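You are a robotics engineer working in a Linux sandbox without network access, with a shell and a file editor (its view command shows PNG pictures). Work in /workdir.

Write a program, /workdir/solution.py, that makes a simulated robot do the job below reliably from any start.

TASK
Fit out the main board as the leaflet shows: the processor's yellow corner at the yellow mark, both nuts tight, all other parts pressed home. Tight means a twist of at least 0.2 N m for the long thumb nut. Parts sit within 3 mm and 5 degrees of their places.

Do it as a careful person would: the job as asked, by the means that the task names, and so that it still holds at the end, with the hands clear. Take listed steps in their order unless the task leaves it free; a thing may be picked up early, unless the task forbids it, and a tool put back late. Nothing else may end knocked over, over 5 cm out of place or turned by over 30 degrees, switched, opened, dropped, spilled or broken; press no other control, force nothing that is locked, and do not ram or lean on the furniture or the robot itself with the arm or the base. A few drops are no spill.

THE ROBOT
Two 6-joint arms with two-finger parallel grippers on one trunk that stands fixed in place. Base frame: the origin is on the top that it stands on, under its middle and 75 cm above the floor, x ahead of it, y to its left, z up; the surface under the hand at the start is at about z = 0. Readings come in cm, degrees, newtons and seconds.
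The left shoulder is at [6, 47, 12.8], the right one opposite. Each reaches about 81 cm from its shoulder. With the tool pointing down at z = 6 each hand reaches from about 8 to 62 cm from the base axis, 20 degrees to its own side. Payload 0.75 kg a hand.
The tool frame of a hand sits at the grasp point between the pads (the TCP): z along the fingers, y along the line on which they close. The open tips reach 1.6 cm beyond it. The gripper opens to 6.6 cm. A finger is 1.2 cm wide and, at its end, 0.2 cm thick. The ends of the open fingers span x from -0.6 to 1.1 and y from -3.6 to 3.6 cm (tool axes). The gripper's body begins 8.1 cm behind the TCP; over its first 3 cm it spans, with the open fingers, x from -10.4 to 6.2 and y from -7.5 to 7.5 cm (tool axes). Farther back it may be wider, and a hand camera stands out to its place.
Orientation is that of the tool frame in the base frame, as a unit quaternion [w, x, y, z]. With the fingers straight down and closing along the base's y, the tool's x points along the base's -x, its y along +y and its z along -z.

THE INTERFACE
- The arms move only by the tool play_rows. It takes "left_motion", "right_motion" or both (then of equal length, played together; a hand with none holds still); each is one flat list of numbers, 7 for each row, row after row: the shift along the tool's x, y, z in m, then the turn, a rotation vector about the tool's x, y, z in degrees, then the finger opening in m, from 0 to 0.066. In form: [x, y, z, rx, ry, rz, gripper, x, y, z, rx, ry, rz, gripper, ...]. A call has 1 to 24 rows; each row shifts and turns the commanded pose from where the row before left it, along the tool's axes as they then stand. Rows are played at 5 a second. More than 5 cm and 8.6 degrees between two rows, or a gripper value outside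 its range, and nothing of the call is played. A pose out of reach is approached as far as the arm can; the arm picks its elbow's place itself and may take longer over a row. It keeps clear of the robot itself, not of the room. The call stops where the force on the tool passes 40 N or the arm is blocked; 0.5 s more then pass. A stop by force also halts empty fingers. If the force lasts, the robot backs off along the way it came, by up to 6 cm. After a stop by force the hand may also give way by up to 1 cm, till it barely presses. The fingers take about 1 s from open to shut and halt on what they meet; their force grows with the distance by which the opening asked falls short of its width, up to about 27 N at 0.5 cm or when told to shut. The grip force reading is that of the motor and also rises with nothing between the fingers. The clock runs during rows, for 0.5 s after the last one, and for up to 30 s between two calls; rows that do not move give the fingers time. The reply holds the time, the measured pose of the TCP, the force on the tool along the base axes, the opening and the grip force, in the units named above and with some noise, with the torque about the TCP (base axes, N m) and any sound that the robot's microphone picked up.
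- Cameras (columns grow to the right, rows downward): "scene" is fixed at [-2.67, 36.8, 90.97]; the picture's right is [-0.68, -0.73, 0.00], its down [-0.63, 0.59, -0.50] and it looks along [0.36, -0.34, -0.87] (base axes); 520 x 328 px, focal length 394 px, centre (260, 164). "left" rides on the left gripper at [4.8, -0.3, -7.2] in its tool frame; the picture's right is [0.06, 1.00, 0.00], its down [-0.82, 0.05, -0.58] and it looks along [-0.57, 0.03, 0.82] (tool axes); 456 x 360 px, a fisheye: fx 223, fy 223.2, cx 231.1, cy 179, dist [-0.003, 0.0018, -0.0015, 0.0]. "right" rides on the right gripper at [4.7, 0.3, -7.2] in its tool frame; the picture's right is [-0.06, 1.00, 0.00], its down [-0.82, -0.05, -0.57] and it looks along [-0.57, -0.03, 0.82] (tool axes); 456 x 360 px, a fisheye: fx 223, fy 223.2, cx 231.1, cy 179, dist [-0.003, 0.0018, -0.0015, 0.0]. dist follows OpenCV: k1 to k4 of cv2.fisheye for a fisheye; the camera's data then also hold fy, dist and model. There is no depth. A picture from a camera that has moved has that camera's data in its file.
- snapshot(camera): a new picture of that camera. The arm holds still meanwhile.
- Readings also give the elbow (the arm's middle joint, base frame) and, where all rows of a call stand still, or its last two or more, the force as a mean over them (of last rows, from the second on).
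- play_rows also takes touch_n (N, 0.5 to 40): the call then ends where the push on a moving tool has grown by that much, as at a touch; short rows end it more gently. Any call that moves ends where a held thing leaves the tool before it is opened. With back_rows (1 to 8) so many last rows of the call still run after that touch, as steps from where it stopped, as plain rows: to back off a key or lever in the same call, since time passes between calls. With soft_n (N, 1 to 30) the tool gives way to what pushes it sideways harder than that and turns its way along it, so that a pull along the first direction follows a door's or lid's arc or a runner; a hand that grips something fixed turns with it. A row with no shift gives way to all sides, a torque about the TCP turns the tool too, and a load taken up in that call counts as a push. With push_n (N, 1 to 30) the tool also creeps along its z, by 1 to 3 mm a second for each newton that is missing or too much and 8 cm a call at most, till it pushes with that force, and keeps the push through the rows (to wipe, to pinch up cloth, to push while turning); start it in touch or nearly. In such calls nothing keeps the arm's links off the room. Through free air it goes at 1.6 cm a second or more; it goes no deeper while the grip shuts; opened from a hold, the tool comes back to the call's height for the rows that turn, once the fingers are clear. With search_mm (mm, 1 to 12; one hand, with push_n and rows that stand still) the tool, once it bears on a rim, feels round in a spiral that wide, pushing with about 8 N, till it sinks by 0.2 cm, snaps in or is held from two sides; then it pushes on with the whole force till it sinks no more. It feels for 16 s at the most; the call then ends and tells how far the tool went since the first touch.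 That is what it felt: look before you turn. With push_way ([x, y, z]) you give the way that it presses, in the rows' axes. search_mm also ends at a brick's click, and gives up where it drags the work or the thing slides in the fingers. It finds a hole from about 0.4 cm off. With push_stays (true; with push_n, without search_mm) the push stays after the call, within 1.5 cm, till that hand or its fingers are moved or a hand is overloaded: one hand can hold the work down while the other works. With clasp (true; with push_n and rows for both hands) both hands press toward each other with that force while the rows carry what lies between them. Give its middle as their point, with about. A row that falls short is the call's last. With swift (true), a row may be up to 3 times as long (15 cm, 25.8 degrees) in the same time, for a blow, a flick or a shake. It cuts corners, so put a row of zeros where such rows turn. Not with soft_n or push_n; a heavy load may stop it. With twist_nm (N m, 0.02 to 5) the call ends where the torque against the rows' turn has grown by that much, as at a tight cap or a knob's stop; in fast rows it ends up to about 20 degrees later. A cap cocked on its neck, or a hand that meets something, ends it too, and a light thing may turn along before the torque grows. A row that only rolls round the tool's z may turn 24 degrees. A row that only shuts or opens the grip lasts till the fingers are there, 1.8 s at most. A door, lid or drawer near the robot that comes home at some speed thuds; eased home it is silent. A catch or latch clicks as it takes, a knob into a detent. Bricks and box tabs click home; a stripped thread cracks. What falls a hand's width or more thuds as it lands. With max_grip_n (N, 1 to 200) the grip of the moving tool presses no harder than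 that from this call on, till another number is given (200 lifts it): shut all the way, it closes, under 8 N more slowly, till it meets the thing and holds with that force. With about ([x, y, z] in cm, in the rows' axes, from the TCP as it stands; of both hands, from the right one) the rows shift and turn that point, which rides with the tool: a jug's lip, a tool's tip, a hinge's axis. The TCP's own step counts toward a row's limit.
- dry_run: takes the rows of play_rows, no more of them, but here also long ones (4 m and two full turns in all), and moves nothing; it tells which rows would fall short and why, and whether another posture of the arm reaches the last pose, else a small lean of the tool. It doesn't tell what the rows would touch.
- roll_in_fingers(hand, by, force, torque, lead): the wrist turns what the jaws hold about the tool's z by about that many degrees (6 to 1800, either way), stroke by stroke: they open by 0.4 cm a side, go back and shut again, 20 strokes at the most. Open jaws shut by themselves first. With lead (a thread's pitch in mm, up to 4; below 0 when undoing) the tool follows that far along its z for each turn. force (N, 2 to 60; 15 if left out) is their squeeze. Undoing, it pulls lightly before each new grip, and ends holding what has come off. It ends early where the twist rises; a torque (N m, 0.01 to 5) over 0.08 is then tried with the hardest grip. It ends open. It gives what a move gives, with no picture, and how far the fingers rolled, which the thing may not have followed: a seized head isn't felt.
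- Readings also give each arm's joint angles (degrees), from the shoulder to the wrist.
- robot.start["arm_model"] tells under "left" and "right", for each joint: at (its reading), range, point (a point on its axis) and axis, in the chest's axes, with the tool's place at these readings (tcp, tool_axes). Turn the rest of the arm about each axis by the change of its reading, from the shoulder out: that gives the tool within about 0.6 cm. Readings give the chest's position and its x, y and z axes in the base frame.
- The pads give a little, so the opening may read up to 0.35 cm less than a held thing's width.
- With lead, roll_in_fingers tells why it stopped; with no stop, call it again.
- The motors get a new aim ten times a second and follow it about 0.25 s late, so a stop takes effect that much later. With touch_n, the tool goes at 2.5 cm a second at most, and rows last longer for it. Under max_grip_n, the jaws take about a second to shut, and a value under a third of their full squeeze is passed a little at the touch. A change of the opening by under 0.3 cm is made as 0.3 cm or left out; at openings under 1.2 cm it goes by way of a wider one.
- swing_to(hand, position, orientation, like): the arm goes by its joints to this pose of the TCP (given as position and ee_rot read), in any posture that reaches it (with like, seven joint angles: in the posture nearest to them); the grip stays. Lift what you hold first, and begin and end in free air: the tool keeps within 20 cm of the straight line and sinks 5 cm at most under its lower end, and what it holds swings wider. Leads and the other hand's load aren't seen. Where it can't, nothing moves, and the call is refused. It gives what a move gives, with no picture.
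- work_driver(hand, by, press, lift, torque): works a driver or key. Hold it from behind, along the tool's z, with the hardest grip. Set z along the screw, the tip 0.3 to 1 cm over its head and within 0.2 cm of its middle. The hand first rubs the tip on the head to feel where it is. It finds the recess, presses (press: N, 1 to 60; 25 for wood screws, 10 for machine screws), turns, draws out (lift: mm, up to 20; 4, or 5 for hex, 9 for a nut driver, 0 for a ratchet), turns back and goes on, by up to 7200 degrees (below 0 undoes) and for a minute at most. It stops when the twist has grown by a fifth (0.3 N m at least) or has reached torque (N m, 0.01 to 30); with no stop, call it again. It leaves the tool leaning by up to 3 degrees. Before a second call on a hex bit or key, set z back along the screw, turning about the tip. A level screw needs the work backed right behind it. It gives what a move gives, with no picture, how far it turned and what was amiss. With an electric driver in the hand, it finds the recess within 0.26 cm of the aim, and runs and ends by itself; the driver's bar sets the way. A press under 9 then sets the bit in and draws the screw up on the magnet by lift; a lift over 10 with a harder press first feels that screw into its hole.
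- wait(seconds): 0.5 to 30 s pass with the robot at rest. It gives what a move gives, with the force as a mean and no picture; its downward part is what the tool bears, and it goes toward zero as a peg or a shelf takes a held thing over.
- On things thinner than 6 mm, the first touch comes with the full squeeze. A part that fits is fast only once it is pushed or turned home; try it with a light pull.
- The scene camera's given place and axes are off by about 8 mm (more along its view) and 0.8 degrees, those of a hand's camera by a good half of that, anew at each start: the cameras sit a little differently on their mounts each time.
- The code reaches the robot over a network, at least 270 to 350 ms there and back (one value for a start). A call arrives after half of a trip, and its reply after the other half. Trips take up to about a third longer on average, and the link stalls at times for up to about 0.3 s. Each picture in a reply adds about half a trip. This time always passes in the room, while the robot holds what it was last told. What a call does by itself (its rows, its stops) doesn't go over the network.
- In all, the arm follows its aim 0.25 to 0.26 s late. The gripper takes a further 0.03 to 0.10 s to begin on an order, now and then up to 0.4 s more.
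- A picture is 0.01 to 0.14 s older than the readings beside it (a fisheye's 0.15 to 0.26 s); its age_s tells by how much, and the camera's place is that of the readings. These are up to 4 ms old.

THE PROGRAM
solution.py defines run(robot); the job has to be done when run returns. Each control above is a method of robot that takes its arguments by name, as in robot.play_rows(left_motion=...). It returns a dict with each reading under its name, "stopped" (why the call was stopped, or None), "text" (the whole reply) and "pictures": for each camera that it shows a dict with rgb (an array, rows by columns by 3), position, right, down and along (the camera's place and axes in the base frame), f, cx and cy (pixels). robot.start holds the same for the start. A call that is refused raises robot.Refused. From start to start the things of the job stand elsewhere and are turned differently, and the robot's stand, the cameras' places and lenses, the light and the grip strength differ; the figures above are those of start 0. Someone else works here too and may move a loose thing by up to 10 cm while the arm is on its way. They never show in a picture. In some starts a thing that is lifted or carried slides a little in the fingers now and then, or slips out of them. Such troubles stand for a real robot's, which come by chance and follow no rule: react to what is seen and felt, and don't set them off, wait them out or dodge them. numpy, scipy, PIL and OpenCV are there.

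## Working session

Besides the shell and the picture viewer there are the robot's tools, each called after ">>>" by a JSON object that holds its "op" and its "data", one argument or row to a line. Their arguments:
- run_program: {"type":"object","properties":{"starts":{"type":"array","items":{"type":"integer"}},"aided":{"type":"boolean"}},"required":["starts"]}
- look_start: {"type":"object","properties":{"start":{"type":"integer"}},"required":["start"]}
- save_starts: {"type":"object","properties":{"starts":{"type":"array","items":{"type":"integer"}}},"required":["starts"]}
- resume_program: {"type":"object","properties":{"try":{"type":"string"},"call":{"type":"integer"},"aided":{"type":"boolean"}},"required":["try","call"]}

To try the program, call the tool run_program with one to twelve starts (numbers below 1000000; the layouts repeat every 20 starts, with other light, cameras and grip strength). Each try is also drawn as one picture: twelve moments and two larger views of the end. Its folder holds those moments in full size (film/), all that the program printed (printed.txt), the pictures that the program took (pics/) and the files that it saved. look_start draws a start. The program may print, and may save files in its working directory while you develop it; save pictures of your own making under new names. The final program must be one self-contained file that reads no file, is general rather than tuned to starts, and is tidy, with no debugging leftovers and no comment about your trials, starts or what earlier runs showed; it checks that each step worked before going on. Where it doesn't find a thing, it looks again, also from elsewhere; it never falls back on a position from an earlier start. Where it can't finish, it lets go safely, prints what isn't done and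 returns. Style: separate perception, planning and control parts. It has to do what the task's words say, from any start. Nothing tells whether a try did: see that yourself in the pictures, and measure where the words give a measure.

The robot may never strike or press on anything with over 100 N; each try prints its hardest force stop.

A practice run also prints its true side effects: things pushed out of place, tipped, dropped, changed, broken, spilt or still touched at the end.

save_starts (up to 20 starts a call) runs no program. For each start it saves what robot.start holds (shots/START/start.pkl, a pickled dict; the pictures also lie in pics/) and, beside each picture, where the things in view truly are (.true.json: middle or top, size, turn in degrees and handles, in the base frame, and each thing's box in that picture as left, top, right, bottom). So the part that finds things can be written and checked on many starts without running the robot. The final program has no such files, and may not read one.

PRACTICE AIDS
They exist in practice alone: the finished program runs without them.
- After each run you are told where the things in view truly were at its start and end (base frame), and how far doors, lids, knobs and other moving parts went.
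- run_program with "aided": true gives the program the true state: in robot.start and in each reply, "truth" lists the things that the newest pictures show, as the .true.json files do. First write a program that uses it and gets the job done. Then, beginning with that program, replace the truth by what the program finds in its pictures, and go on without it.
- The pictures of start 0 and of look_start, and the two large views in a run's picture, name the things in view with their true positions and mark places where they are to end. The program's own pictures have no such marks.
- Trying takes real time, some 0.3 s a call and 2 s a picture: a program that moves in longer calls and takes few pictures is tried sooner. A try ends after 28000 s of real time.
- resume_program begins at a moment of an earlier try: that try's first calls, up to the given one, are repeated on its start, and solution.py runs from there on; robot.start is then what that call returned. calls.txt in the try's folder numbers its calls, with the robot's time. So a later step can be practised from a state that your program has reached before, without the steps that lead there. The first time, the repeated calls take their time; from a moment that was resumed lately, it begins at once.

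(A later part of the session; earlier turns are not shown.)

```bash
cd /workdir; cat src/l_plan*
```

```text
# ======================================================================================
# Planning: from where a part lies to its seat
# ======================================================================================


def free_spots(room, radius):
    """Level, open places to set a part down on: the best one of each of a few zones."""
    heights, step = room.levels[0, ::5, ::5], 5 * CELL
    x, y = np.meshgrid(*(CORNER[k] + step * np.arange(heights.shape[k]) for k in (0, 1)), indexing="ij")

    def highest(image, reach):
        return cv2.dilate(image, cv2.getStructuringElement(cv2.MORPH_ELLIPSE, (2 * round(reach / step) + 1,) * 2))

    tops = room.levels[3, ::5, ::5]
    level = (highest(tops, radius + 0.5) + highest(-heights, radius + 1.0) < 0.05) & (heights < MAT_TOP + 0.05)
    crowd = sum(np.clip(highest(tops, reach) - heights - 0.5 * (reach - 2), 0, 3) / reach for reach in (2.5, 4, 6, 9))
    spots = []
    for x0, y0 in ((-20, 0), (-17, 20), (-17, -20), (2, 24), (2, -24)):
        score = np.where(level, crowd + 0.04 * np.hypot(x - x0, y - y0), np.inf)
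        best = np.unravel_index(score.argmin(), score.shape)
        spots += [np.array([x[best], y[best], heights[best]])] if score[best] < 2 else []
    return spots


def laying_site(eyes, room, hold):
    """A pose in which the held part, just as it hangs from a hand that points down, touches open ground."""
    kind, sites = hold.part.kind, []
    for spot, yaw in itertools.product(free_spots(room, 0), range(0, 360, 45)):
        M = hold.carried(pose(turn(Z, yaw) @ DOWN))
        sites.append(shift(spot - [*apply(M, kind.middle())[:2], apply(M, kind.solid.corners)[:, 2].min()]) @ M)
    if not sites:
        raise Trouble("there is no open ground")
    tools = hold.tool_for(np.array(sites))
    margins = eyes.calibration.chains[hold.side].margin(eyes.posture(hold.side, tools))
    gaps = np.minimum(room.hand_gap(tools, hold.grasp.openings()[0]), [room.gap(apply(M, kind.solid.points), 4).min() for M in sites])
    return sites[np.argmax(gaps + 0.02 * np.minimum(margins, 15) - 10 * (margins < 3))]


@dataclass
class Move:
    """What to do next: the action, the pose of the part for it, and the hand and grasp that take it there or over."""
    cost: float
    action: str
    site: np.ndarray
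    side: str
    grasp: Grasps


class Planner:
    """Finds the cheapest way to a part's seat: straight there, or with changes of grasp on the table or between the hands."""

    STAGING, HANDOVER, SHOVING = 2.0, 3.0, 3.0

    def __init__(self, eyes, scene, part, seat, rng, setbacks):
        self.eyes, self.kind, self.room, self.rng, self.setbacks = eyes, part.kind, Room(scene, part), rng, setbacks
        self.seat, self.symmetries, self.grasps = seat, part.kind.symmetries(), grasps_of(part.kind)
        self.own = {side: self.grasps.costs + self.whim(len(self.grasps)) for side in SIDES}
        self.values = {side: self.own[side] + self.seat_costs(side, self.grasps).min(0) for side in SIDES}
        self.stages, self.takers = [], None

    def whim(self, count):
        """Random extra costs, so that a new attempt need not repeat a failed one."""
        return self.rng.uniform(0, 0.4 * self.setbacks, count)

    def site_costs(self, side, sites, grasps, scant=False):
        """What it costs to grip or let go at sites that are tilted alike, by site, symmetry and grasp.

        scant: the fingers open less, and the margins round the hand shrink."""
        turned, up, chain = grasps.turned(self.symmetries), sites[0][2, :3], self.eyes.calibration.chains[side]
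        costs = np.full((len(sites), len(turned)), np.inf)
        askew = 0.72 if len(sites) == 1 else 0.14 if self.kind.rolls() else 0.25
        usable = np.flatnonzero((turned.poses[:, :3, 2] @ up < -0.45) & (np.abs(turned.poses[:, :3, 1] @ up) < askew))
        usable = usable[slips_off(self.kind, turned[usable], up)] if len(usable) else usable
        tools = np.asarray(sites)[:, None] @ turned.poses[usable]
        margin = np.minimum(*(chain.margin(self.eyes.posture(side, shift(height * Z) @ tools)) for height in (0, 3)))
        i, j = np.nonzero(margin > 1)
        gap = self.room.hand_gap(tools[i, j], turned.openings(SCANT if scant else LEEWAY)[usable[j]], -scant)
        i, j, gap = i[gap > 0], j[gap > 0], gap[gap > 0]
        gap = np.minimum(gap, self.room.hand_gap(tools[i, j], turned.widths[usable[j]], -scant))
        cramped = self.room.hand_gap(tools[i, j], turned.openings()[usable[j]], 1) < 0
        lean = np.arccos(-tools[i, j, 2, 2].clip(-1, 1)) ** 2 + 4 * tools[i, j, 2, 1] ** 2
        cost = 1.5 * np.exp(-margin[i, j] / 7) + 0.8 * (1 - gap / 0.2).clip(0) + 0.7 * cramped + 0.4 * lean
        costs[i, usable[j]] = np.where(gap > 0, cost, np.inf)
        return costs.reshape(len(sites), len(self.symmetries), len(grasps))

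    def eased_costs(self, side, sites, grasps, ways):
        """The least cost over several ways: how far above the site, whether with scant room, and what that adds."""
        return np.min([self.site_costs(side, shift(lift * Z) @ sites, grasps, scant) + extra for lift, scant, extra in ways], axis=0)

    def seat_costs(self, side, grasps):
        """What it costs to put the part in, by symmetry and grasp. A long part that is held near an end tips in the fingers."""
        lean = np.degrees(np.arccos(-grasps.poses[:, 2, 2].clip(-1, 1)))
        aside = np.linalg.norm((grasps.poses @ [*Hold.PADS, 1])[:, :2], axis=1)
        costs = (lean / 45) ** 2 + 0.3 * aside + 4 * grasps.poses[:, 2, 1] ** 2
        if self.kind.crossing:
            costs += 6 * (aside - 0.7).clip(0)
        if self.kind is NUT:
            costs = np.where((lean < 8) & (grasps.widths > 2), costs, np.inf)
        ways = [(0, False, 0), (0.25, False, 0.4)]
        if len(grasps) == 1:
            ways.append((0.6 if self.kind is PROCESSOR else 0.3, True, 1))
        return costs + self.eased_costs(side, [self.seat], grasps, ways)[0]

    def meetings(self, side, givers):
        """Costs of handing the part over in the air, by giver and taker; and for a single giver its poses, by taker."""
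        takers, first = self.takers, SIDES.index(side)
        cosine = givers.poses[:, :3, 2] @ takers.poses[:, :3, 2].T
        costs, sites = np.full(cosine.shape, np.inf), np.zeros((len(takers), 4, 4))
        i, j = np.nonzero((cosine < 0.3) & (cosine > -0.6) & slips_off(self.kind, givers, -givers.poses[:, :3, 2])[:, None])
        gap = np.concatenate([hands_gap(givers[i[k:k + 2000]], takers[j[k:k + 2000]]) for k in range(0, len(i), 2000)] + [[]])
        i, j, gap = i[gap > 0.1], j[gap > 0.1], gap[gap > 0.1]
        a, b = givers.poses[i, :3, 2], takers.poses[j, :3, 2]
        up, left = -unit(a + b), unit(b - a) * (1 - 2 * first)
        axes = np.stack([np.cross(left, up), left, up], 1)
        for pitch, roll in itertools.product((0, -25), (0, -18, 18)):
            M = np.tile(np.eye(4), (len(i), 1, 1))
            M[:, :3, :3] = turn(Y, pitch) @ turn(X, roll) @ axes
            M[:, :3, 3] = np.array([28, 0, 19]) - M[:, :3, :3] @ self.kind.middle()
            M = self.eyes.calibration.base() @ M
            margin = np.minimum(*(self.eyes.calibration.chains[s].margin(self.eyes.posture(s, M @ G))
                                  for s, G in ((side, givers.poses[i]), (other(side), takers.poses[j]))))
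            cost = np.where(margin > 10, self.HANDOVER + 3 * np.exp(-margin / 10) + (1 - gap / 0.8).clip(0), np.inf)
            better = cost < costs[i, j]
            costs[i[better], j[better]], sites[j[better]] = cost[better], M[better]
        return costs, sites

    def widen(self):
        """Takes changes of grasp into the reckoning, if they are not yet in it."""
        if self.takers is not None:
            return
        kind, grasps = self.kind, self.grasps
        spots = free_spots(self.room, np.linalg.norm(kind.solid.high - kind.middle()))
        for rest in kind.rests if spots else []:
            sites = np.array([shift(spot) @ pose(turn(Z, yaw)) @ rest for spot in spots
                              for yaw in range(0, 360 // (kind.turns if abs(rest[2, 2]) > 0.99 else 1), 45)])
            self.stages.append((sites, self.STAGING + (0.15 / kind.firmness(rest[:3, :3])) ** 2 * (not kind.rolls()), None))
        tables = [{side: self.site_costs(side, sites, grasps).min(1) for side in SIDES} for sites, _, _ in self.stages]
        firm = (np.abs(grasps.poses[:, :3, 2]).max(1) > 0.99) & (kind is not PROCESSOR)
        self.taking = np.flatnonzero(firm & slips_off(kind, grasps, -grasps.poses[:, :3, 2]) & (grasps.costs < 1.5))
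        some = self.symmetries[::max(1, kind.turns // 4)]
        self.takers, self.taking = grasps[self.taking].turned(some), np.tile(self.taking, len(some))
        pairs = {side: self.meetings(side, grasps)[0] if len(self.takers) else np.zeros((len(grasps), 0)) for side in SIDES}
        for _ in range(3):
            self.stages = [(sites, cost, np.min([(table[s] + self.values[s]).min(1) for s in SIDES], axis=0))
                           for (sites, cost, _), table in zip(self.stages, tables)]
            for side in SIDES:
                ways = [(table[side] + onward[:, None]).min(0) + cost for (_, cost, onward), table in zip(self.stages, tables)]
                ways.append((pairs[side] + self.values[other(side)][self.taking]).min(1, initial=np.inf))
                self.values[side] = np.minimum(self.values[side], self.own[side] + np.min(ways, axis=0))

    def best(self, moves, good):
        """The cheapest of the moves that a function lists, looking at changes of grasp only if none is good."""
        move = min(moves(), key=lambda m: m.cost)
        if move.cost > good and self.takers is None:
            self.widen()
            move = min(moves(), key=lambda m: m.cost)
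        return move if np.isfinite(move.cost) else None

    def pick(self, site):
        """How to take up the part where it lies."""
        tables = {side: self.eased_costs(side, [site], self.grasps, [(0, False, 0), (0, True, 2.5)])[0] for side in SIDES}

        def moves():
            for side in SIDES:
                total = tables[side] + self.values[side]
                s, g = np.unravel_index(total.argmin(), total.shape)
                yield Move(total[s, g], "pick", site @ self.symmetries[s], side, self.grasps[[g]])

        return self.best(moves, 5.0)

    def shove(self, site):
        """How to drag the part, with the shut fingertips on its top, toward a place where it can be picked up."""
        kind, room, middle = self.kind, self.room, apply(site, self.kind.middle())
        steps = np.array([length * turn(Z, degrees) @ X for degrees in range(0, 360, 20) for length in (2, 3.5, 5)])
        outline, flat = looks_of(kind).outline + kind.middle(), settled(kind, site, room.levels[0])[0]
        sweeps = apply(site, outline) + (steps[:, None] * np.linspace(0.1, 1, 10)[:, None])[:, :, None]
        hindrance = (-room.gap(sweeps, 0)).clip(0).max(2).mean(1)
        ends = np.array([shift(step - room.gap(apply(flat, outline) + step, 0).min() * Z) @ flat for step in steps])
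        self.widen()
        picks = np.min([(self.site_costs(side, ends, self.grasps).min(1) + self.values[side]).min(1) for side in SIDES], axis=0)
        costs = self.SHOVING + np.minimum(picks, 15) + 4 * hindrance + 2 * ends[:, 2, 3] + 0.2 * np.linalg.norm(steps, axis=1) + self.whim(len(steps))
        tops, size = raise_heights(np.zeros(CELLS, np.float32), kind.solid, site), kind.solid.high - kind.solid.low
        spots = middle + np.outer([0, -0.25, 0.25], site[:3, size.argmax()] * size.max())
        spots[:, 2] = cv2.dilate(tops, np.ones((7, 7)))[cell_of(spots)]
        pushes = touches(spots, range(0, 360, 30), (0, -20, 20, -40, 40), 0.0)
        pushes.poses, pushes.costs = inv(site) @ pushes.poses, 0.1 * pushes.costs + np.repeat([0, 0.5, 0.5] + self.whim(3), 60)
        sites = np.array([site] + [shift(step) @ site for step in steps])
        reach = np.array([self.site_costs(side, sites, pushes, True)[:, 0] for side in SIDES])
        total = reach[:, :1] + reach[:, 1:] + costs[:, None] + pushes.costs
        s, k, t = np.unravel_index(total.argmin(), total.shape)
        self.setbacks += 4
        return Move(total[s, k, t], "shove", sites[k + 1], SIDES[s], pushes[[t]]) if np.isfinite(total[s, k, t]) else None

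    def fetch(self, site):
        """How to get at the part where it lies: by picking it up or, if that is hard, by dragging it first."""
        move = self.pick(site)
        if move is not None and move.cost < 9.3:
            return move
        return min(filter(None, (move, self.shove(site))), key=lambda m: m.cost, default=None)

    def fasten(self):
        """How to reach the part in its seat: round a nut's head, or with both fingertips spread along the top of any other."""
        kind, size = self.kind, self.kind.solid.high - self.kind.solid.low
        yaws = 90 * (size[0] > size[1] + 0.1) + np.arange(0, 360, 15 if kind.rolls() else 360 // max(kind.turns, 2))
        if kind is NUT:
            ways = touches([NUT_GRIP * Z], yaws, [0], 2.4)
        else:
            ways = touches([kind.solid.high[2] * Z], yaws, (0, -15, 15, -30, 30), np.clip(size[:2].max() - 1.0, 0, 5.4))
        costs = np.array([self.site_costs(side, [self.seat], ways, kind is not NUT)[0, 0] for side in SIDES]) + ways.costs
        s, t = np.unravel_index(costs.argmin(), costs.shape)
        return Move(costs[s, t], "fasten", self.seat, SIDES[s], ways[[t]]) if np.isfinite(costs[s, t]) else None

    def onward(self, side, grasp, misses):
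        """What to do with the part when it is held so, and has missed its seat so often."""
        def moves():
            costs = self.seat_costs(side, grasp)[:, 0] + misses ** 2
            yield Move(costs.min(), "seat", self.seat @ self.symmetries[costs.argmin()], side, grasp)
            for sites, cost, values in self.stages:
                ways = [(0, False, 0), (0.3, False, 0.7), (0.9, True, 4)]
                total = self.eased_costs(side, sites, grasp, ways)[..., 0] + np.minimum(values, 30)[:, None] + cost
                k, s = np.unravel_index(total.argmin(), total.shape)
                yield Move(total[k, s], "stage", sites[k] @ self.symmetries[s], side, grasp)
            if self.takers is not None and len(self.takers):
                costs, sites = self.meetings(side, grasp)
                total = costs[0] + self.values[other(side)][self.taking]
                k = total.argmin()
                yield Move(total[k], "hand over", sites[k], other(side), self.takers[[k]])

        return self.best(moves, 4.5)
```

```bash
cd /workdir; cat src/r_skills* src/s_fitting*
```

```text
# ======================================================================================
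# Control: handling the parts
# ======================================================================================

HOVER = 3.0


class Hands(Body):
    """Takes parts up, sets them down and hands them over."""

    def close_on(self, side, part, grasp):
        arm, tool, opening = self.arms[side], self.tool(side), self.arms[side].opening
        arm.grip(0.0)
        if not -0.45 < arm.width - grasp.widths[0] < 0.25:
            if arm.width < 0.2:
                part.ghosts.append(part.middle())
            arm.grip(opening)
            raise Trouble("the fingers did not meet the part as they should")
        return Hold(side, part, grasp, tool)

    def still_holds(self):
        hold = self.hold
        return self.arms[hold.side].width > max(hold.grasp.widths[0] - 0.6, 0.25)

    def see_held(self, watched=False):
        """Looks at the held part, with the other hand's camera too if that watches it; tells whether its pose is clear."""
        hold, side = self.hold, self.hold.side
        if not self.still_holds():
            raise Trouble("the part has left the fingers")
        views, bodies = [self.look(side)], self.scene.surroundings(hold.part)
        if watched:
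            views.append(self.look(other(side)))
            bodies += [self.hand(hand) for hand in SIDES]
            align_to_fingers(views[1], self.tool(side), self.arms[side].width, bodies + [(hold.part.kind.solid, hold.part.pose)])
        clear = hold.update(views, bodies, self.tool(side))
        hold.doubtful = not clear or (hold.doubtful and not watched)
        return clear

    def inspect(self):
        """Shows the held part to the other hand's camera. If its pose stays in doubt, it had better be set down."""
        hold, watcher = self.hold, other(self.hold.side)
        self.park(watcher)
        self.arms[watcher].opening = WIDEST
        postures = showing(self.eyes, self.room(), hold, {side: arm.q for side, arm in self.arms.items()}, self.rng)
        for side in (hold.side, watcher) if postures else ():
            self.swing(side, postures[side])
        hold.misses += not (postures and self.see_held(True))
        hold.doubtful, hold.alarms = False, hold.alarms + 1

    def see_resting(self, side, part):
        """Checks with a new picture that a part is where it is thought to be."""
        if not confirm(self.scene, part, self.look(side)):
            part.lose()
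            raise Trouble("the part is not where it should be")

    def pick(self, part, move):
        side, grasp = move.side, move.grasp
        part.pose = move.site
        target = part.pose @ grasp.poses[0]
        self.arms[side].opening = Room(self.scene, part).opening_for(target, grasp, 1.8)
        self.travel(side, self.eyes.posture(side, shift(HOVER * Z) @ target))
        self.see_resting(side, part)
        if has_strayed(part.pose @ grasp.poses[0], target):
            return
        part.doubt()
        self.approach(side, part.pose @ grasp.poses[0], (1.3, 0.45, 0, 0))
        self.hold, part.fast = self.close_on(side, part, grasp), False
        self.lift(side)
        self.see_held()

    def lift(self, side):
        """Raises the part just gripped; one that does not come freely is left where it is."""
        start = self.tool(side)
        try:
            self.rise(side, HOVER)
        except Trouble:
            self.glide(side, start)
            self.release()
            raise

    def shove(self, part, move):
        side, arm = move.side, self.arms[move.side]
        arm.opening, start = 0.0, part.pose @ move.grasp.poses[0]
        self.travel(side, self.eyes.posture(side, shift(HOVER * Z) @ start))
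        self.approach(side, start, (1.2, 0.2))
        part.pose = move.site
        part.doubt()
        shares = np.linspace(-0.25, 1, 11)
        path = self.eyes.posture(side, np.array([blend(start, move.site @ move.grasp.poses[0], max(s, 0)) for s in shares]))
        if not arm.follow(path + np.outer(np.interp(shares, (-0.25, 0), (0, 4)), arm.give(1)), 0.3, free=False):
            raise Trouble("the hand was stopped")
        self.rise(side, HOVER)

    def release(self):
        hold, tool = self.hold, self.tool(self.hold.side)
        opening = self.room().opening_for(shift(0.2 * Z) @ tool, hold.grasp, LEEWAY)
        self.hold, hold.part.pose = None, hold.carried(tool)
        hold.part.doubt()
        self.arms[hold.side].grip(opening)

    def hover_over(self, site, height):
        """Carries the held part over a site; tells whether it still sits in the fingers as was reckoned."""
        hold, target = self.hold, self.hold.tool_for(site)
        self.travel(hold.side, self.eyes.posture(hold.side, shift(height * Z) @ target))
        return self.see_held() and not has_strayed(hold.tool_for(site), target)

    def lowest_lift(self, site):
        """How near to a site the fingers let the held part be lowered."""
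        lifts = np.arange(0, 1.0, 0.05)
        tools = np.array([shift(lift * Z) @ self.hold.tool_for(site) for lift in lifts[:-1]])
        return lifts[np.argmax(np.r_[self.room().hand_gap(tools, self.hold.grasp.widths[0], -1), 0] >= 0)]

    def set_down(self, site):
        side = self.hold.side
        self.approach(side, self.hold.tool_for(site), self.lowest_lift(site) + np.array([0.8, 0.25, -0.1]))
        self.release()
        self.rise(side, HOVER)

    def stage(self, site):
        """Sets the held part down where it can be taken up in a better way."""
        hold = self.hold
        if self.hover_over(site, 2.2):
            self.set_down(site)
            self.see_resting(hold.side, hold.part)

    def let_go(self):
        """Lays the held part on open ground, whichever way up it comes to lie."""
        hold, site = self.hold, laying_site(self.eyes, self.room(), self.hold)
        self.travel(hold.side, self.eyes.posture(hold.side, shift(HOVER * Z) @ hold.tool_for(site)))
        self.set_down(site)
        hold.part.lose()

    def hand_over(self, move):
        hold, taker, grasp = self.hold, move.side, move.grasp
        part, giver = hold.part, hold.side
        self.travel(giver, self.eyes.posture(giver, hold.tool_for(move.site)))
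        self.see_held()
        target = part.pose @ grasp.poses[0]
        back = -target[:3, 2]
        self.arms[taker].opening = min(grasp.widths[0] + 1.2, WIDEST)
        self.swing(taker, self.eyes.posture(taker, shift(7 * back) @ target))
        self.approach(taker, target, (3.5,), back)
        view = self.look(taker)
        fit = fit_pose([view], part.kind.solid, part.pose, self.scene.surroundings(part) + [self.hand(giver)], spread(0.15, 1.5))
        part.pose = fit.pose if fit.match > 0.45 else part.pose
        self.approach(taker, part.pose @ grasp.poses[0], (1.5, 0.5, 0), back)
        try:
            self.hold = self.close_on(taker, part, grasp)
            self.arms[giver].grip(hold.grasp.openings()[0])
        finally:
            empty = other(self.hold.side)
            self.glide(empty, self.tool(empty) @ shift(-6 * Z))
        self.see_held(True)

    def recover(self):
        """Brings the hands into free air and settles what they hold."""
        hold = self.hold
        if hold and not self.still_holds():
            hold.part.pose = hold.carried(self.tool(hold.side))
            hold.part.lose()
            self.hold = None
        for side, arm in self.arms.items():
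            if not self.holds(side) and arm.opening < arm.width - 0.3:
                arm.grip(min(arm.width + LEEWAY, WIDEST))
            if self.room().hand_gap(self.tool(side)[None], arm.width, 2)[0] < 1 or self.holds(side):
                self.rise(side, 2.0)
        if self.hold:
            self.see_held()
# ======================================================================================
# Control: putting the parts in
# ======================================================================================

# The nut's head has eight flats, and the fingers hold best across two of them; across corners they stand wider apart.
NUT_OPENING, ON_FLATS, FACET = 3.3, 2.28, np.pi / 4

# Torques as read, in N m: a nut that runs free, one that has come down, one on which the fingers slip, and a tight one.
FREE, SEATED, SLIPPING, TIGHT = 0.17, 0.2, 0.27, 0.32

# Tries at a socket: the turn in degrees, the spiral's radius and the force. A round part's turn is not known so well.
TRIES = [(0, 0.22, 3), (0, 0.34, 5)]
ROUND_TRIES = [(0, 0.22, 4), (6, 0.3, 4), (-6, 0.3, 4), (0, 0.34, 5)]
SLOT_TRIES = [(0, 0.24, 5), (0, 0.34, 6)]


class Fitter(Hands):
    """Lays, presses and screws parts into their seats."""

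    def offset(self, site):
        """Where the held part's foot is, counted from its seat."""
        return self.hold.carried(self.tool(self.hold.side))[:3, 3] - site[:3, 3]

    def line_up(self, site, height):
        """Lowers the held part till its foot is centred at a height over its seat."""
        hold = self.hold
        self.approach(hold.side, hold.tool_for(site), (height + 0.5, height))
        for _ in range(3):
            if np.linalg.norm(self.offset(site)[:2]) > 0.05:
                self.trim(hold.side, hold.grasp.poses[0], site)

    def lay_in(self, site):
        """Lowers a loose-fitting part between its guides, as far as the fingers can go."""
        hold, lowest = self.hold, self.lowest_lift(site)
        for _ in range(3):
            self.line_up(site, max(hold.part.kind.entry, lowest) + 0.2)
            self.approach(hold.side, hold.tool_for(site), (lowest,))
            if self.offset(site)[2] < lowest + 0.2 and np.linalg.norm(self.offset(site)[:2]) < 0.15:
                return

    def wriggle(self, site, radius, force):
        """Lets the held part bear lightly on its socket's rim, while the wrist leads its foot round in a spiral."""
        hold = self.hold
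        arm, share = self.arms[hold.side], np.linspace(0, 1, 73)[1:]
        heights = np.interp(share, (0, 0.1), (self.offset(site)[2], min(hold.part.kind.entry - 0.05, self.offset(site)[2])))
        radii = np.interp(share, (0.15, 0.25, 0.88, 1), (0, 0.05, radius, 0))
        places = site[:2, 3] + radii[:, None] * np.c_[np.cos(28 * share), np.sin(28 * share)]
        postures = self.eyes.posture(hold.side, np.array([shift(height * Z) for height in heights]) @ hold.tool_for(site))
        postures = self.steer(hold.side, postures, inv(hold.grasp.poses[0])[:3, 3], places)
        if not arm.follow(postures + np.outer(np.interp(share, (0.1, 0.25), (0, force)), arm.give(1)), 0.1, free=False):
            raise Trouble("the hand was stopped")

    def is_in(self, site):
        """Looks whether the held part stands upright in its socket, or on its stud."""
        clear, offset, part = self.see_held(), self.offset(site), self.hold.part
        height = part.kind.entry - (0.15 if part.kind is NUT else 0.3)
        return clear and offset[2] < height and np.linalg.norm(offset[:2]) < 0.3 and part.pose[2, 2] > 0.98

    def press(self, side, target, forces):
        """Pushes the tool down toward a pose, harder step by step till it snaps or gets there, and takes up its sideways drift."""
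        arm, drift = self.arms[side], np.zeros(3)
        for force in forces:
            if not arm.snapped and apply(self.tool(side), TIP)[2] > apply(target, TIP)[2] + 0.05:
                arm.bear(self.eyes.posture(side, shift(-drift) @ target), force)
                drift += np.clip(apply(self.tool(side), TIP) - apply(target, TIP), -0.3, 0.3) * [1, 1, 0]

    def feel_rim(self, site):
        """Rests the held part's foot across its slot, which levels it in the fingers; gives the seat at the height so felt."""
        hold, entry = self.hold, self.hold.part.kind.entry
        crossed = site @ pose(turn(Z, hold.part.kind.crossing))
        self.approach(hold.side, hold.tool_for(crossed), (entry + 0.8, entry + 0.3))
        self.wriggle(crossed, 0, 5)
        height = self.offset(site)[2] - entry
        self.rise(hold.side, 1.1)
        return shift(height * Z) @ site

    def feel_in(self, site):
        """Feels the held part into its socket and pushes it on; tells whether it may be let go."""
        hold = self.hold
        kind, arm = hold.part.kind, self.arms[hold.side]
        arm.snapped = False
        for attempt, (yaw, radius, force) in enumerate(ROUND_TRIES if kind is BEEPER else SLOT_TRIES if kind.crossing else TRIES):
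            target = hold.tool_for(site)
            if attempt:
                self.rise(hold.side, 1.2 + 0.4 * bool(kind.crossing))
                if not self.see_held() or has_strayed(hold.tool_for(site), target):
                    return False
            aim = self.feel_rim(site) if kind.crossing else site @ pose(turn(Z, yaw))
            self.line_up(aim, kind.entry + 0.3)
            self.wriggle(aim, radius, force)
            if self.offset(aim)[2] < kind.entry - 0.1 and np.linalg.norm(self.offset(aim)[:2]) < 0.38:
                self.press(hold.side, hold.tool_for(aim), kind.forces[:2 + hold.part.misses] if kind.crossing else kind.forces)
            if arm.snapped or ((hold.part.misses or not kind.snaps()) and kind is not BEEPER and self.is_in(site)):
                return True
            if self.offset(aim)[2] < 0.2 or np.linalg.norm(self.offset(aim)[:2]) > 0.38:
                return False
        if kind is BEEPER:
            hold.weigh_rolls(0.5 * (np.minimum(ROLLS, 90 - ROLLS) < 15))
        return False

    def put_in(self, site):
        hold = self.hold
        side, part = hold.side, hold.part
        part.hints["seat"] = site
        if part.kind is NUT:
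            site = self.wound_back(site)
        if not self.hover_over(site, part.kind.entry + 1.5):
            return
        if part.kind is PROCESSOR:
            self.lay_in(site)
        elif not self.feel_in(site):
            hold.miss()
            raise Trouble("the part did not go into its socket")
        if part.kind is NUT:
            self.screw_on(side, part, site)
        else:
            self.release()
        self.withdraw(side, part, site)

    def withdraw(self, side, part, site):
        """Takes the hand off a part at its seat and checks on the part; one that has snapped in and not popped out again is home."""
        self.rise(side, HOVER)
        if self.arms[side].snapped and part.kind.snaps():
            part.pose, part.fast, part.sure = site, True, True
        else:
            self.see_resting(side, part)

    def fasten(self, part, move):
        """Screws or presses home a part that stands loose in its socket."""
        side, arm, target = move.side, self.arms[move.side], move.site @ move.grasp.poses[0]
        arm.opening, arm.snapped = NUT_OPENING if part.kind is NUT else move.grasp.widths[0], False
        self.travel(side, self.eyes.posture(side, shift(HOVER * Z) @ target))
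        self.see_resting(side, part)
        part.doubt()
        if part.kind is NUT:
            self.approach(side, target, (2.0, 1.0, 0.3))
            self.screw_on(side, part, move.site)
        else:
            height = part.pose[2, 3] - move.site[2, 3]
            self.approach(side, target, (height + 0.7, height + 0.15))
            self.trim(side, shift(-TIP), target @ shift(TIP))
            self.press(side, target, part.kind.forces + (part.kind.forces[-1] + 5,))
        self.withdraw(side, part, move.site)

    def straddle(self, side, site):
        """Sets the open fingers round the nut's head, with their tips just above the heat sink."""
        for _ in range(6):
            tips = self.tool(side) @ shift(TIP)
            goal = pose(between(tips[:3, 2], -Z) @ tips[:3, :3], site[:3, 3] + NUT_GRIP * Z)
            error = difference(tips, goal)
            if np.linalg.norm(error[:2]) > 0.5:
                self.rise(side, 2.0)
                self.approach(side, goal @ shift(-TIP), (1.6, 0.6))
            elif abs(error[2]) > 0.5 or np.linalg.norm(error[3:]) > 0.035:
                self.glide(side, goal @ shift(-TIP), 0.4)
            elif abs(error[2]) > 0.2:
                self.trim(side, shift(-TIP), goal, (2, 3, 4))
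            else:
                return

    def wound_back(self, site):
        """The held nut's seat, turned so that the wrist has most of a stroke before it."""
        side = self.hold.side
        roll = self.eyes.posture(side, self.hold.tool_for(site))[5]
        return site @ pose(turn(Z, np.degrees(roll - self.arms[side].chain.low[5] - 0.6)))

    def orbit(self, side, site, end, point=TIP):
        """Postures that turn the last joint to an angle, while a point of the tool stays over the site."""
        q = self.arms[side].q
        return self.steer(side, np.linspace(q, np.r_[q[:5], end], 2 + int(abs(end - q[5]) / 0.14)), point, site[:2, 3])

    def tighten(self, side, site):
        """Turns the gripped nut on in small steps, since a stop on torque springs back; tells whether it bears the full twist."""
        arm, torques, widths = self.arms[side], [], []
        while len(torques) < 12 and arm.q[5] < arm.chain.high[5] - 0.12 and arm.width > 1.9:
            if not arm.play([arm.neutral(self.orbit(side, site, arm.q[5] + 0.1)[-1])], 3):
                break
            torques, widths = torques + [arm.torque()], widths + [arm.width]
            if torques[-1] > TIGHT or (len(torques) > 2 and min(torques[-3:]) > SLIPPING):
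                return arm.width > 1.9
            if len(torques) > 2 and max(torques[-3:]) < FREE and np.ptp(widths[-3:]) < 0.04:
                break
        return False

    def start_thread(self, site):
        """Presses the held nut on its stud and gives it its first turn."""
        side, pivot = self.hold.side, apply(self.hold.carried(np.eye(4)), 2.0 * Z)
        arm, self.hold = self.arms[side], None
        arm.twist(self.orbit(side, site, arm.chain.high[5] - 0.15, pivot) + arm.give(6), SEATED)

    def screw_on(self, side, part, site):
        """Turns a nut, which the hand holds or straddles, stroke by stroke till it is tight."""
        arm, maybe_down = self.arms[side], self.hold is None
        part.pose = site
        part.doubt()
        if self.hold:
            self.start_thread(site)
        for _ in range(14):
            flat = arm.q[5] + FACET / 2 * (arm.width > ON_FLATS)
            if arm.opening != NUT_OPENING:
                arm.opening = NUT_OPENING
                arm.play([arm.neutral(arm.q)], 2)
            self.straddle(side, site)
            arm.unwind(self.orbit(side, site, flat - (flat - arm.chain.low[5] - 0.06) // FACET * FACET), SEATED)
            self.straddle(side, site)
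            arm.opening = 0.0
            if maybe_down:
                arm.grip(0.0)
            else:
                maybe_down = arm.twist(self.orbit(side, site, arm.chain.high[5] - 0.15) + arm.give(2), SEATED) or arm.torque() > FREE
            part.fast = maybe_down and self.tighten(side, site)
            if arm.width < 1.9 or part.fast:
                break
            maybe_down = maybe_down and arm.q[5] > arm.chain.high[5] - 0.45
        arm.grip(NUT_OPENING)
```

```bash
cd /workdir; cat src/p_arm* src/q_worker*
```

```text
# ======================================================================================
# Control: one arm
# ======================================================================================


class Arm:
    """Drives one arm through postures, allowing for the joints' sag and for the slack that their friction leaves."""

    LEVER = np.array([50, 50, 35, 20, 20, 5])
    STIFFNESS = np.array([300, 300, 260, 100, 90, 10])
    SAG = np.radians([0, 0.158, 0.135, 0.7, 0.5, 0])

    def __init__(self, robot, side, chain):
        self.robot, self.side, self.chain = robot, side, chain
        self.snapped, self.hindrance = False, ""
        self.read(robot.start)
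        self.aim, self.bias, self.extra, self.way = self.q.copy(), np.zeros(6), np.zeros(6), np.zeros(6)
        self.opening = WIDEST

    def read(self, reply):
        self.reply = reply
        self.q = self.chain.inverse(read_pose(reply, self.side))
        self.width = reply[self.side + "_width"]
        for sound in re.findall("snap|pop", reply["text"].partition("heard")[2]):
            self.snapped = sound == "snap"

    def slack(self, q):
        return np.radians([0.1, 0.13 + 0.1 * self.chain.load(q)[1], 0.38, 0.12, 0.14, 0.15])

    def neutral(self, q):
        """The aim that holds a posture with no joint about to slip."""
        return q + self.bias - self.SAG * self.chain.load(q)

    def rows(self, aims, still):
        """One row for each aim, or several where it is too far for one."""
        rows = []
        for start, end in zip([self.aim, *aims], aims):
            leap = inv(self.chain.forward(start)) @ self.chain.forward(end)
            poses = self.chain.forward(np.linspace(start, end, 2 + int(max(np.linalg.norm(leap[:3, 3]) / 4.6, angle(leap) / 8.3))))
            steps = [inv(A) @ B for A, B in zip(poses, poses[1:])]
            rows += [np.round([*step[:3, 3] / 100, *np.degrees(rotvec(step)), self.opening / 100], 8) for step in steps]
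        return rows + [[0, 0, 0, 0, 0, 0, self.opening / 100]] * still

    def play(self, aims, still=1, **options):
        """Goes through aims and stands still for some rows; tells whether all of them ran."""
        aims = np.clip(np.reshape(aims, (-1, 6)), self.chain.low + 0.005, self.chain.high - 0.005)
        rows = self.rows(aims, still)
        for first in range(0, len(rows), 24):
            motion = [float(value) for row in rows[first:first + 24] for value in row]
            self.read(self.robot.play_rows(**{self.side + "_motion": motion}, **options))
            if self.reply["stopped"] or "out of reach" in self.reply["text"]:
                self.hindrance = self.reply["text"]
                self.relax()
                return False
        self.aim = aims[-1] if len(aims) else self.aim
        return True

    def follow(self, path, pace=3.5, free=True):
        """Moves through the postures of a path, at no more than pace cm a row; in free air it learns from how far it fell short."""
        start, slack = self.q.copy(), self.slack(path[-1])
        joint, way, leads = start, np.zeros(6), []
        postures = between_postures([start] + list(path), 0.004)
        for q in postures:
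            moved = np.abs(q - joint) * self.LEVER > 0.03
            way, joint = np.where(moved, np.sign(q - joint), way), np.where(moved, q, joint)
            self.extra = self.extra * ((way == self.way) | (way == 0))
            leads.append(np.where(way * (q - joint) > 0, 0, joint - q) + way * (slack + self.extra))
        aims, last, chosen = between_postures([self.aim, *(self.neutral(postures) + leads)], 0.006), self.chain.forward(self.aim), []
        for k, M in enumerate(self.chain.forward(aims)[:-1]):
            if np.linalg.norm(M[:3, 3] - last[:3, 3]) > pace or angle(inv(last) @ M) > min(6.5, 3 * pace + 1):
                chosen, last = chosen + [k], M
        if not self.play(aims[chosen + [-1]]):
            return False
        short, far = np.clip(path[-1] - self.q, -0.02, 0.02) * (way != 0) * free, np.abs(path[-1] - start) > 0.03
        self.bias += 0.3 * short * far
        self.extra = np.clip(self.extra + np.where(far, 0.4, 0.6) * way * short, -0.6 * slack, 0.012)
        self.way = np.where(way != 0, way, self.way)
        return True

    def relax(self):
        """Commands the present pose outright: the arm stops bearing on anything, and its aim is known again."""
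        self.aim = self.neutral(self.q)
        M = self.chain.forward(self.aim)
        x, y, z, w = Rotation.from_matrix(M[:3, :3]).as_quat().tolist()
        with contextlib.suppress(self.robot.Refused):
            self.read(self.robot.swing_to(hand=self.side, position=M[:3, 3].tolist(), orientation=[w, x, y, z],
                                          like=self.reply[self.side + "_joint angles"]))

    def grip(self, opening):
        self.opening = opening
        self.play([], 2)

    def give(self, force):
        """How far the joints' aims must lead for the fingertips to push straight down with a force."""
        heights = (self.chain.forward(self.q + 1e-4 * np.eye(7, 6)) @ [*TIP, 1])[:, 2]
        return force * (heights[6] - heights[:6]) / 1e-2 / self.STIFFNESS

    def bear(self, goal, force):
        """Heads for a posture, pushes straight down there and eases off again."""
        lead, rest = self.give(force), self.neutral(goal)
        loaded = rest + lead + 0.5 * np.sign(lead) * self.slack(goal)
        self.play([*np.linspace(self.aim, rest, 3)[1:], *np.linspace(rest, loaded, 5)[1:], loaded, loaded, loaded, rest])

    def twist(self, postures, torque):
        """Gives the fingers time, then goes through postures; tells whether the twist rose to the torque on the way."""
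        aims = self.neutral(postures)
        return not self.play([aims[0]] * 3 + list(aims[1:]), twist_nm=torque) and "torque grew" in self.hindrance

    def unwind(self, postures, torque):
        """Goes through postures with the fingers open, and learns from how far the arm has drifted meanwhile."""
        self.twist(postures, torque)
        if abs(self.q[5] - postures[-1, 5]) < 0.05 and abs(postures[0, 5] - postures[-1, 5]) > 2:
            self.bias[:5] += 0.6 * np.clip(postures[-1] - self.q, -0.02, 0.02)[:5]

    def torque(self):
        """The twist that the hand puts on what it holds, about the tool's z."""
        return -self.chain.forward(self.q)[:3, 2] @ self.reply[self.side + "_ft_torque"]
# ======================================================================================
# Control: looking and moving
# ======================================================================================

SURVEY = {"left": [(0, 4), (0, 2), (13, 4), (13, 18), (12, 31), (-2, 32), (-2, 19), (-18, 31), (-19, 17), (-19, 3)],
          "right": [(0, -5), (0, -4), (13, -12), (12, -29), (1, -32), (0, -19), (-13, -25), (-19, -7)]}


class Body:
    """Both arms with their cameras. One arm works at a time, while the other waits at its own side."""

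    def __init__(self, robot):
        start = robot.start
        chains = {side: Chain(start["arm_model"][side], np.array(start["chest position"])) for side in SIDES}
        self.robot, self.eyes, self.scene = robot, Eyes(start, chains), Scene()
        self.arms = {side: Arm(robot, side, chains[side]) for side in SIDES}
        self.rests = {side: chains[side].inverse(pose(turn(Z, -s * 30) @ DOWN, (30, s * 33, 24))) for side, s in zip(SIDES, (1, -1))}
        self.rng = np.random.default_rng(0)
        self.hold = None

    def tool(self, side):
        return self.eyes.tool(side, self.arms[side].q)

    def picture(self, side):
        return self.robot.snapshot(camera=side)["pictures"][side]

    def look(self, side):
        if self.hold:
            self.hold.part.pose = self.hold.carried(self.tool(self.hold.side))
        picture, width = self.picture(side), self.arms[side].width
        moved = self.eyes.board_shift(side, picture, width, self.scene.bodies() + [self.hand(other(side))])
        if moved is not None:
            self.scene.slide(inv(moved))
            self.eyes.calibration.slide(inv(moved))
        return self.eyes.develop(side, picture, width, self.scene.kit, self.scene.bodies() + [self.hand(other(side))])

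    def hand(self, side):
        return Solid(HAND_BODY + finger_pieces(self.arms[side].width), 100), self.tool(side)

    def holds(self, side):
        return self.hold is not None and self.hold.side == side

    def room(self):
        return Room(self.scene, self.hold and self.hold.part)

    def get_clear(self, side):
        """Raises an empty hand till nothing stands between its fingers or in their way as they open."""
        arm, room, heights = self.arms[side], self.room(), np.arange(0, 9.0, 1.5)
        tools = np.array([shift(height * Z) @ self.tool(side) for height in heights])
        gaps = np.min([room.hand_gap(tools, opening, 0) for opening in np.linspace(0, max(arm.width, arm.opening), 6)], axis=0)
        if gaps[0] < 0:
            wanted, arm.opening = arm.opening, min(arm.width, WIDEST)
            self.rise(side, heights[np.argmax(np.r_[gaps[:-1] > 0.5, True])])
            arm.opening = wanted

    def swing(self, side, goal):
        arm, load = self.arms[side], None
        if not np.isfinite(goal).all():
            raise Trouble("the place is out of reach")
        if self.holds(side):
            load = self.hold.carried(np.eye(4))
            load = apply(load, looks_of(self.hold.part.kind).outline + self.hold.part.kind.middle())
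        else:
            self.get_clear(side)
        if not arm.follow(route(self.eyes, self.room(), side, arm.q, goal, max(arm.opening, arm.width), load)):
            raise Trouble("the arm was stopped on its way")

    def park(self, side):
        if np.abs(self.arms[side].q - self.rests[side]).max() > 0.1:
            self.swing(side, self.rests[side])

    def travel(self, side, goal):
        """Takes one arm to a posture, after the other has made way."""
        self.park(other(side))
        self.swing(side, goal)

    def glide(self, side, M, pace=1.5):
        """Moves the tool straight to a pose."""
        now = self.tool(side)
        count = 1 + int(max(np.linalg.norm(M[:3, 3] - now[:3, 3]) / 0.7, angle(inv(now) @ M) / 4))
        path = self.eyes.posture(side, np.array([blend(now, M, s) for s in np.linspace(0, 1, count + 1)[1:]]))
        if not np.isfinite(path).all():
            raise Trouble("the place is out of reach")
        if not self.arms[side].follow(path, pace):
            raise Trouble("the hand was stopped")
        if np.linalg.norm(self.tool(side)[:3, 3] - M[:3, 3]) > 1.5:
            self.arms[side].relax()
            raise Trouble("the hand was held up")

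    def trim(self, side, grip, goal, joints=(3, 4)):
        """Takes up the last error of a frame, in which the tool has the pose grip, with the wrist and perhaps the elbow.

        The wrist alone corrects only sideways; the shoulder's friction makes it too coarse for such steps."""
        arm, joints = self.arms[side], list(joints)
        weights = np.array([1, 1, 2 in joints, 2, 2, 2])
        errors = weights * [difference(goal, M @ inv(grip)) for M in self.eyes.tool(side, arm.q + 1e-3 * np.eye(7, 6)[joints + [6]])]
        step = np.linalg.lstsq((errors[-1] - errors[:-1]).T / 1e-3, errors[-1], rcond=None)[0]
        if not arm.follow([arm.q + step @ np.eye(6)[joints]], 0.3):
            raise Trouble("the hand was stopped")

    def steer(self, side, postures, point, places):
        """The postures with the wrist turned so that a point of the tool is over the given places."""
        def ground(q):
            return (self.eyes.tool(side, q) @ [*point, 1])[..., :2]

        slopes = (ground(postures[0] + 1e-3 * np.eye(6)[3:5]) - ground(postures[0])) / 1e-3
        return postures + (places - ground(postures)) @ np.linalg.solve(slopes, np.eye(6)[3:5])

    def approach(self, side, M, stops, way=Z):
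        """Moves in on a pose by steps that end so far before it, each taking up the error that the last one left."""
        for k, distance in enumerate(stops):
            left = (self.tool(side)[:3, 3] - M[:3, 3]) @ way
            if left > distance + 0.08:
                self.glide(side, shift(distance * way) @ M, 1.0 if k == 0 else 0.4)

    def rise(self, side, height):
        """Lifts the tool straight up, as far as the arm reaches."""
        M, chain = self.tool(side), self.arms[side].chain
        while height > 1 and chain.margin(self.eyes.posture(side, shift(height * Z) @ M)) < -0.5:
            height -= 0.5
        self.glide(side, shift(height * Z) @ M, 0.8)

    def find_kit(self):
        for side in SIDES:
            self.eyes.see_fingers(side, self.robot.start["pictures"][side], self.arms[side].width)
            self.arms[side].relax()
        self.arms["right"].follow([self.rests["right"]])
        arm = self.arms["left"]
        for x, y in ((34, 8), (30, 18), (30, -2), (38, 0), (26, 8)):
            arm.follow([arm.chain.inverse(pose(turn(Y, 15) @ DOWN, (x, y, 19)))])
            picture = self.picture("left")
            if self.eyes.find_stand("left", picture, arm.width):
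                self.eyes.develop("left", picture, arm.width, KIT, [])
                return
        raise Trouble("the board is not to be seen")

    def survey(self):
        """Views of the whole work place. Each picture is developed anew once all of them have taught the calibration."""
        room, taken = self.room(), []
        for side in SIDES:
            ways = []
            for x, y in SURVEY[side]:
                target, arm = np.array([x, y, 2.0]), self.arms[side]
                goal = viewpoint(self.eyes, room, side, arm.q, target, 21, ways[-2:], self.rng, 1.6, 9)
                if goal is not None:
                    self.travel(side, goal)
                    picture = self.picture(side)
                    view = self.eyes.develop(side, picture, arm.width, self.scene.kit, self.scene.bodies(), wary=True)
                    ways.append(unit(view.pose[:3, 3] - target))
                    taken.append((side, picture, arm.width, self.scene.kit, self.scene.bodies(), not view.located))
        return [self.eyes.develop(*shot, wary=True) for shot in taken]

    def close_views(self, place, count, distance):
        """Views of a place from different sides, taken by the nearer hand as far as it can."""
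        views, room = [], self.room()
        sides = SIDES if apply(inv(self.eyes.calibration.base()), place)[1] > 0 else SIDES[::-1]
        for _ in range(count):
            ways = [unit(view.pose[:3, 3] - place) for view in views]
            for side in sides:
                goal = viewpoint(self.eyes, room, side, self.arms[side].q, place, distance, ways, self.rng)
                if goal is not None:
                    self.arms[side].opening = WIDEST
                    self.travel(side, goal)
                    views.append(self.look(side))
                    break
        return views

    def review(self, views):
        """Finds anew all loose parts that are missing or in doubt."""
        parts = [part for part in self.scene.parts if part.step is None and not part.sure]
        for part in parts:
            if part.pose is not None:
                part.lose()
        find_several(self.scene, parts, views, self.rng)

    def locate(self, part):
        """Makes sure of where a part is: looks closely at the place where it may be, and failing that everywhere."""
        views, looked, shunned, surveyed = [], [], [], False
        for least in (0.9, 0.75, 0.68, 0.66, 0.64, 0.62, 0.6, 0.6, 0.6):
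            enough = part.place is None or sum(np.linalg.norm(part.place - place) < 4 for place in looked) > 1
            if part.sure or (part.pose is not None and enough):
                return
            if not enough:
                looked.append(part.place)
                views += self.close_views(part.place, 2, 19 if part.pose is None else 13)
            elif not surveyed:
                views, surveyed = views + self.survey(), True
                self.review(views)
                continue
            elif part.place is not None:
                shunned.append(part.place)
            if part.pose is not None:
                part.lose()
            find_parts(self.scene, [part], views, self.rng, least, shunned)
        if part.pose is None:
            find_parts(self.scene, [part], views, self.rng, 0.5)
        if part.pose is None:
            raise Trouble("the part is not to be found")
```

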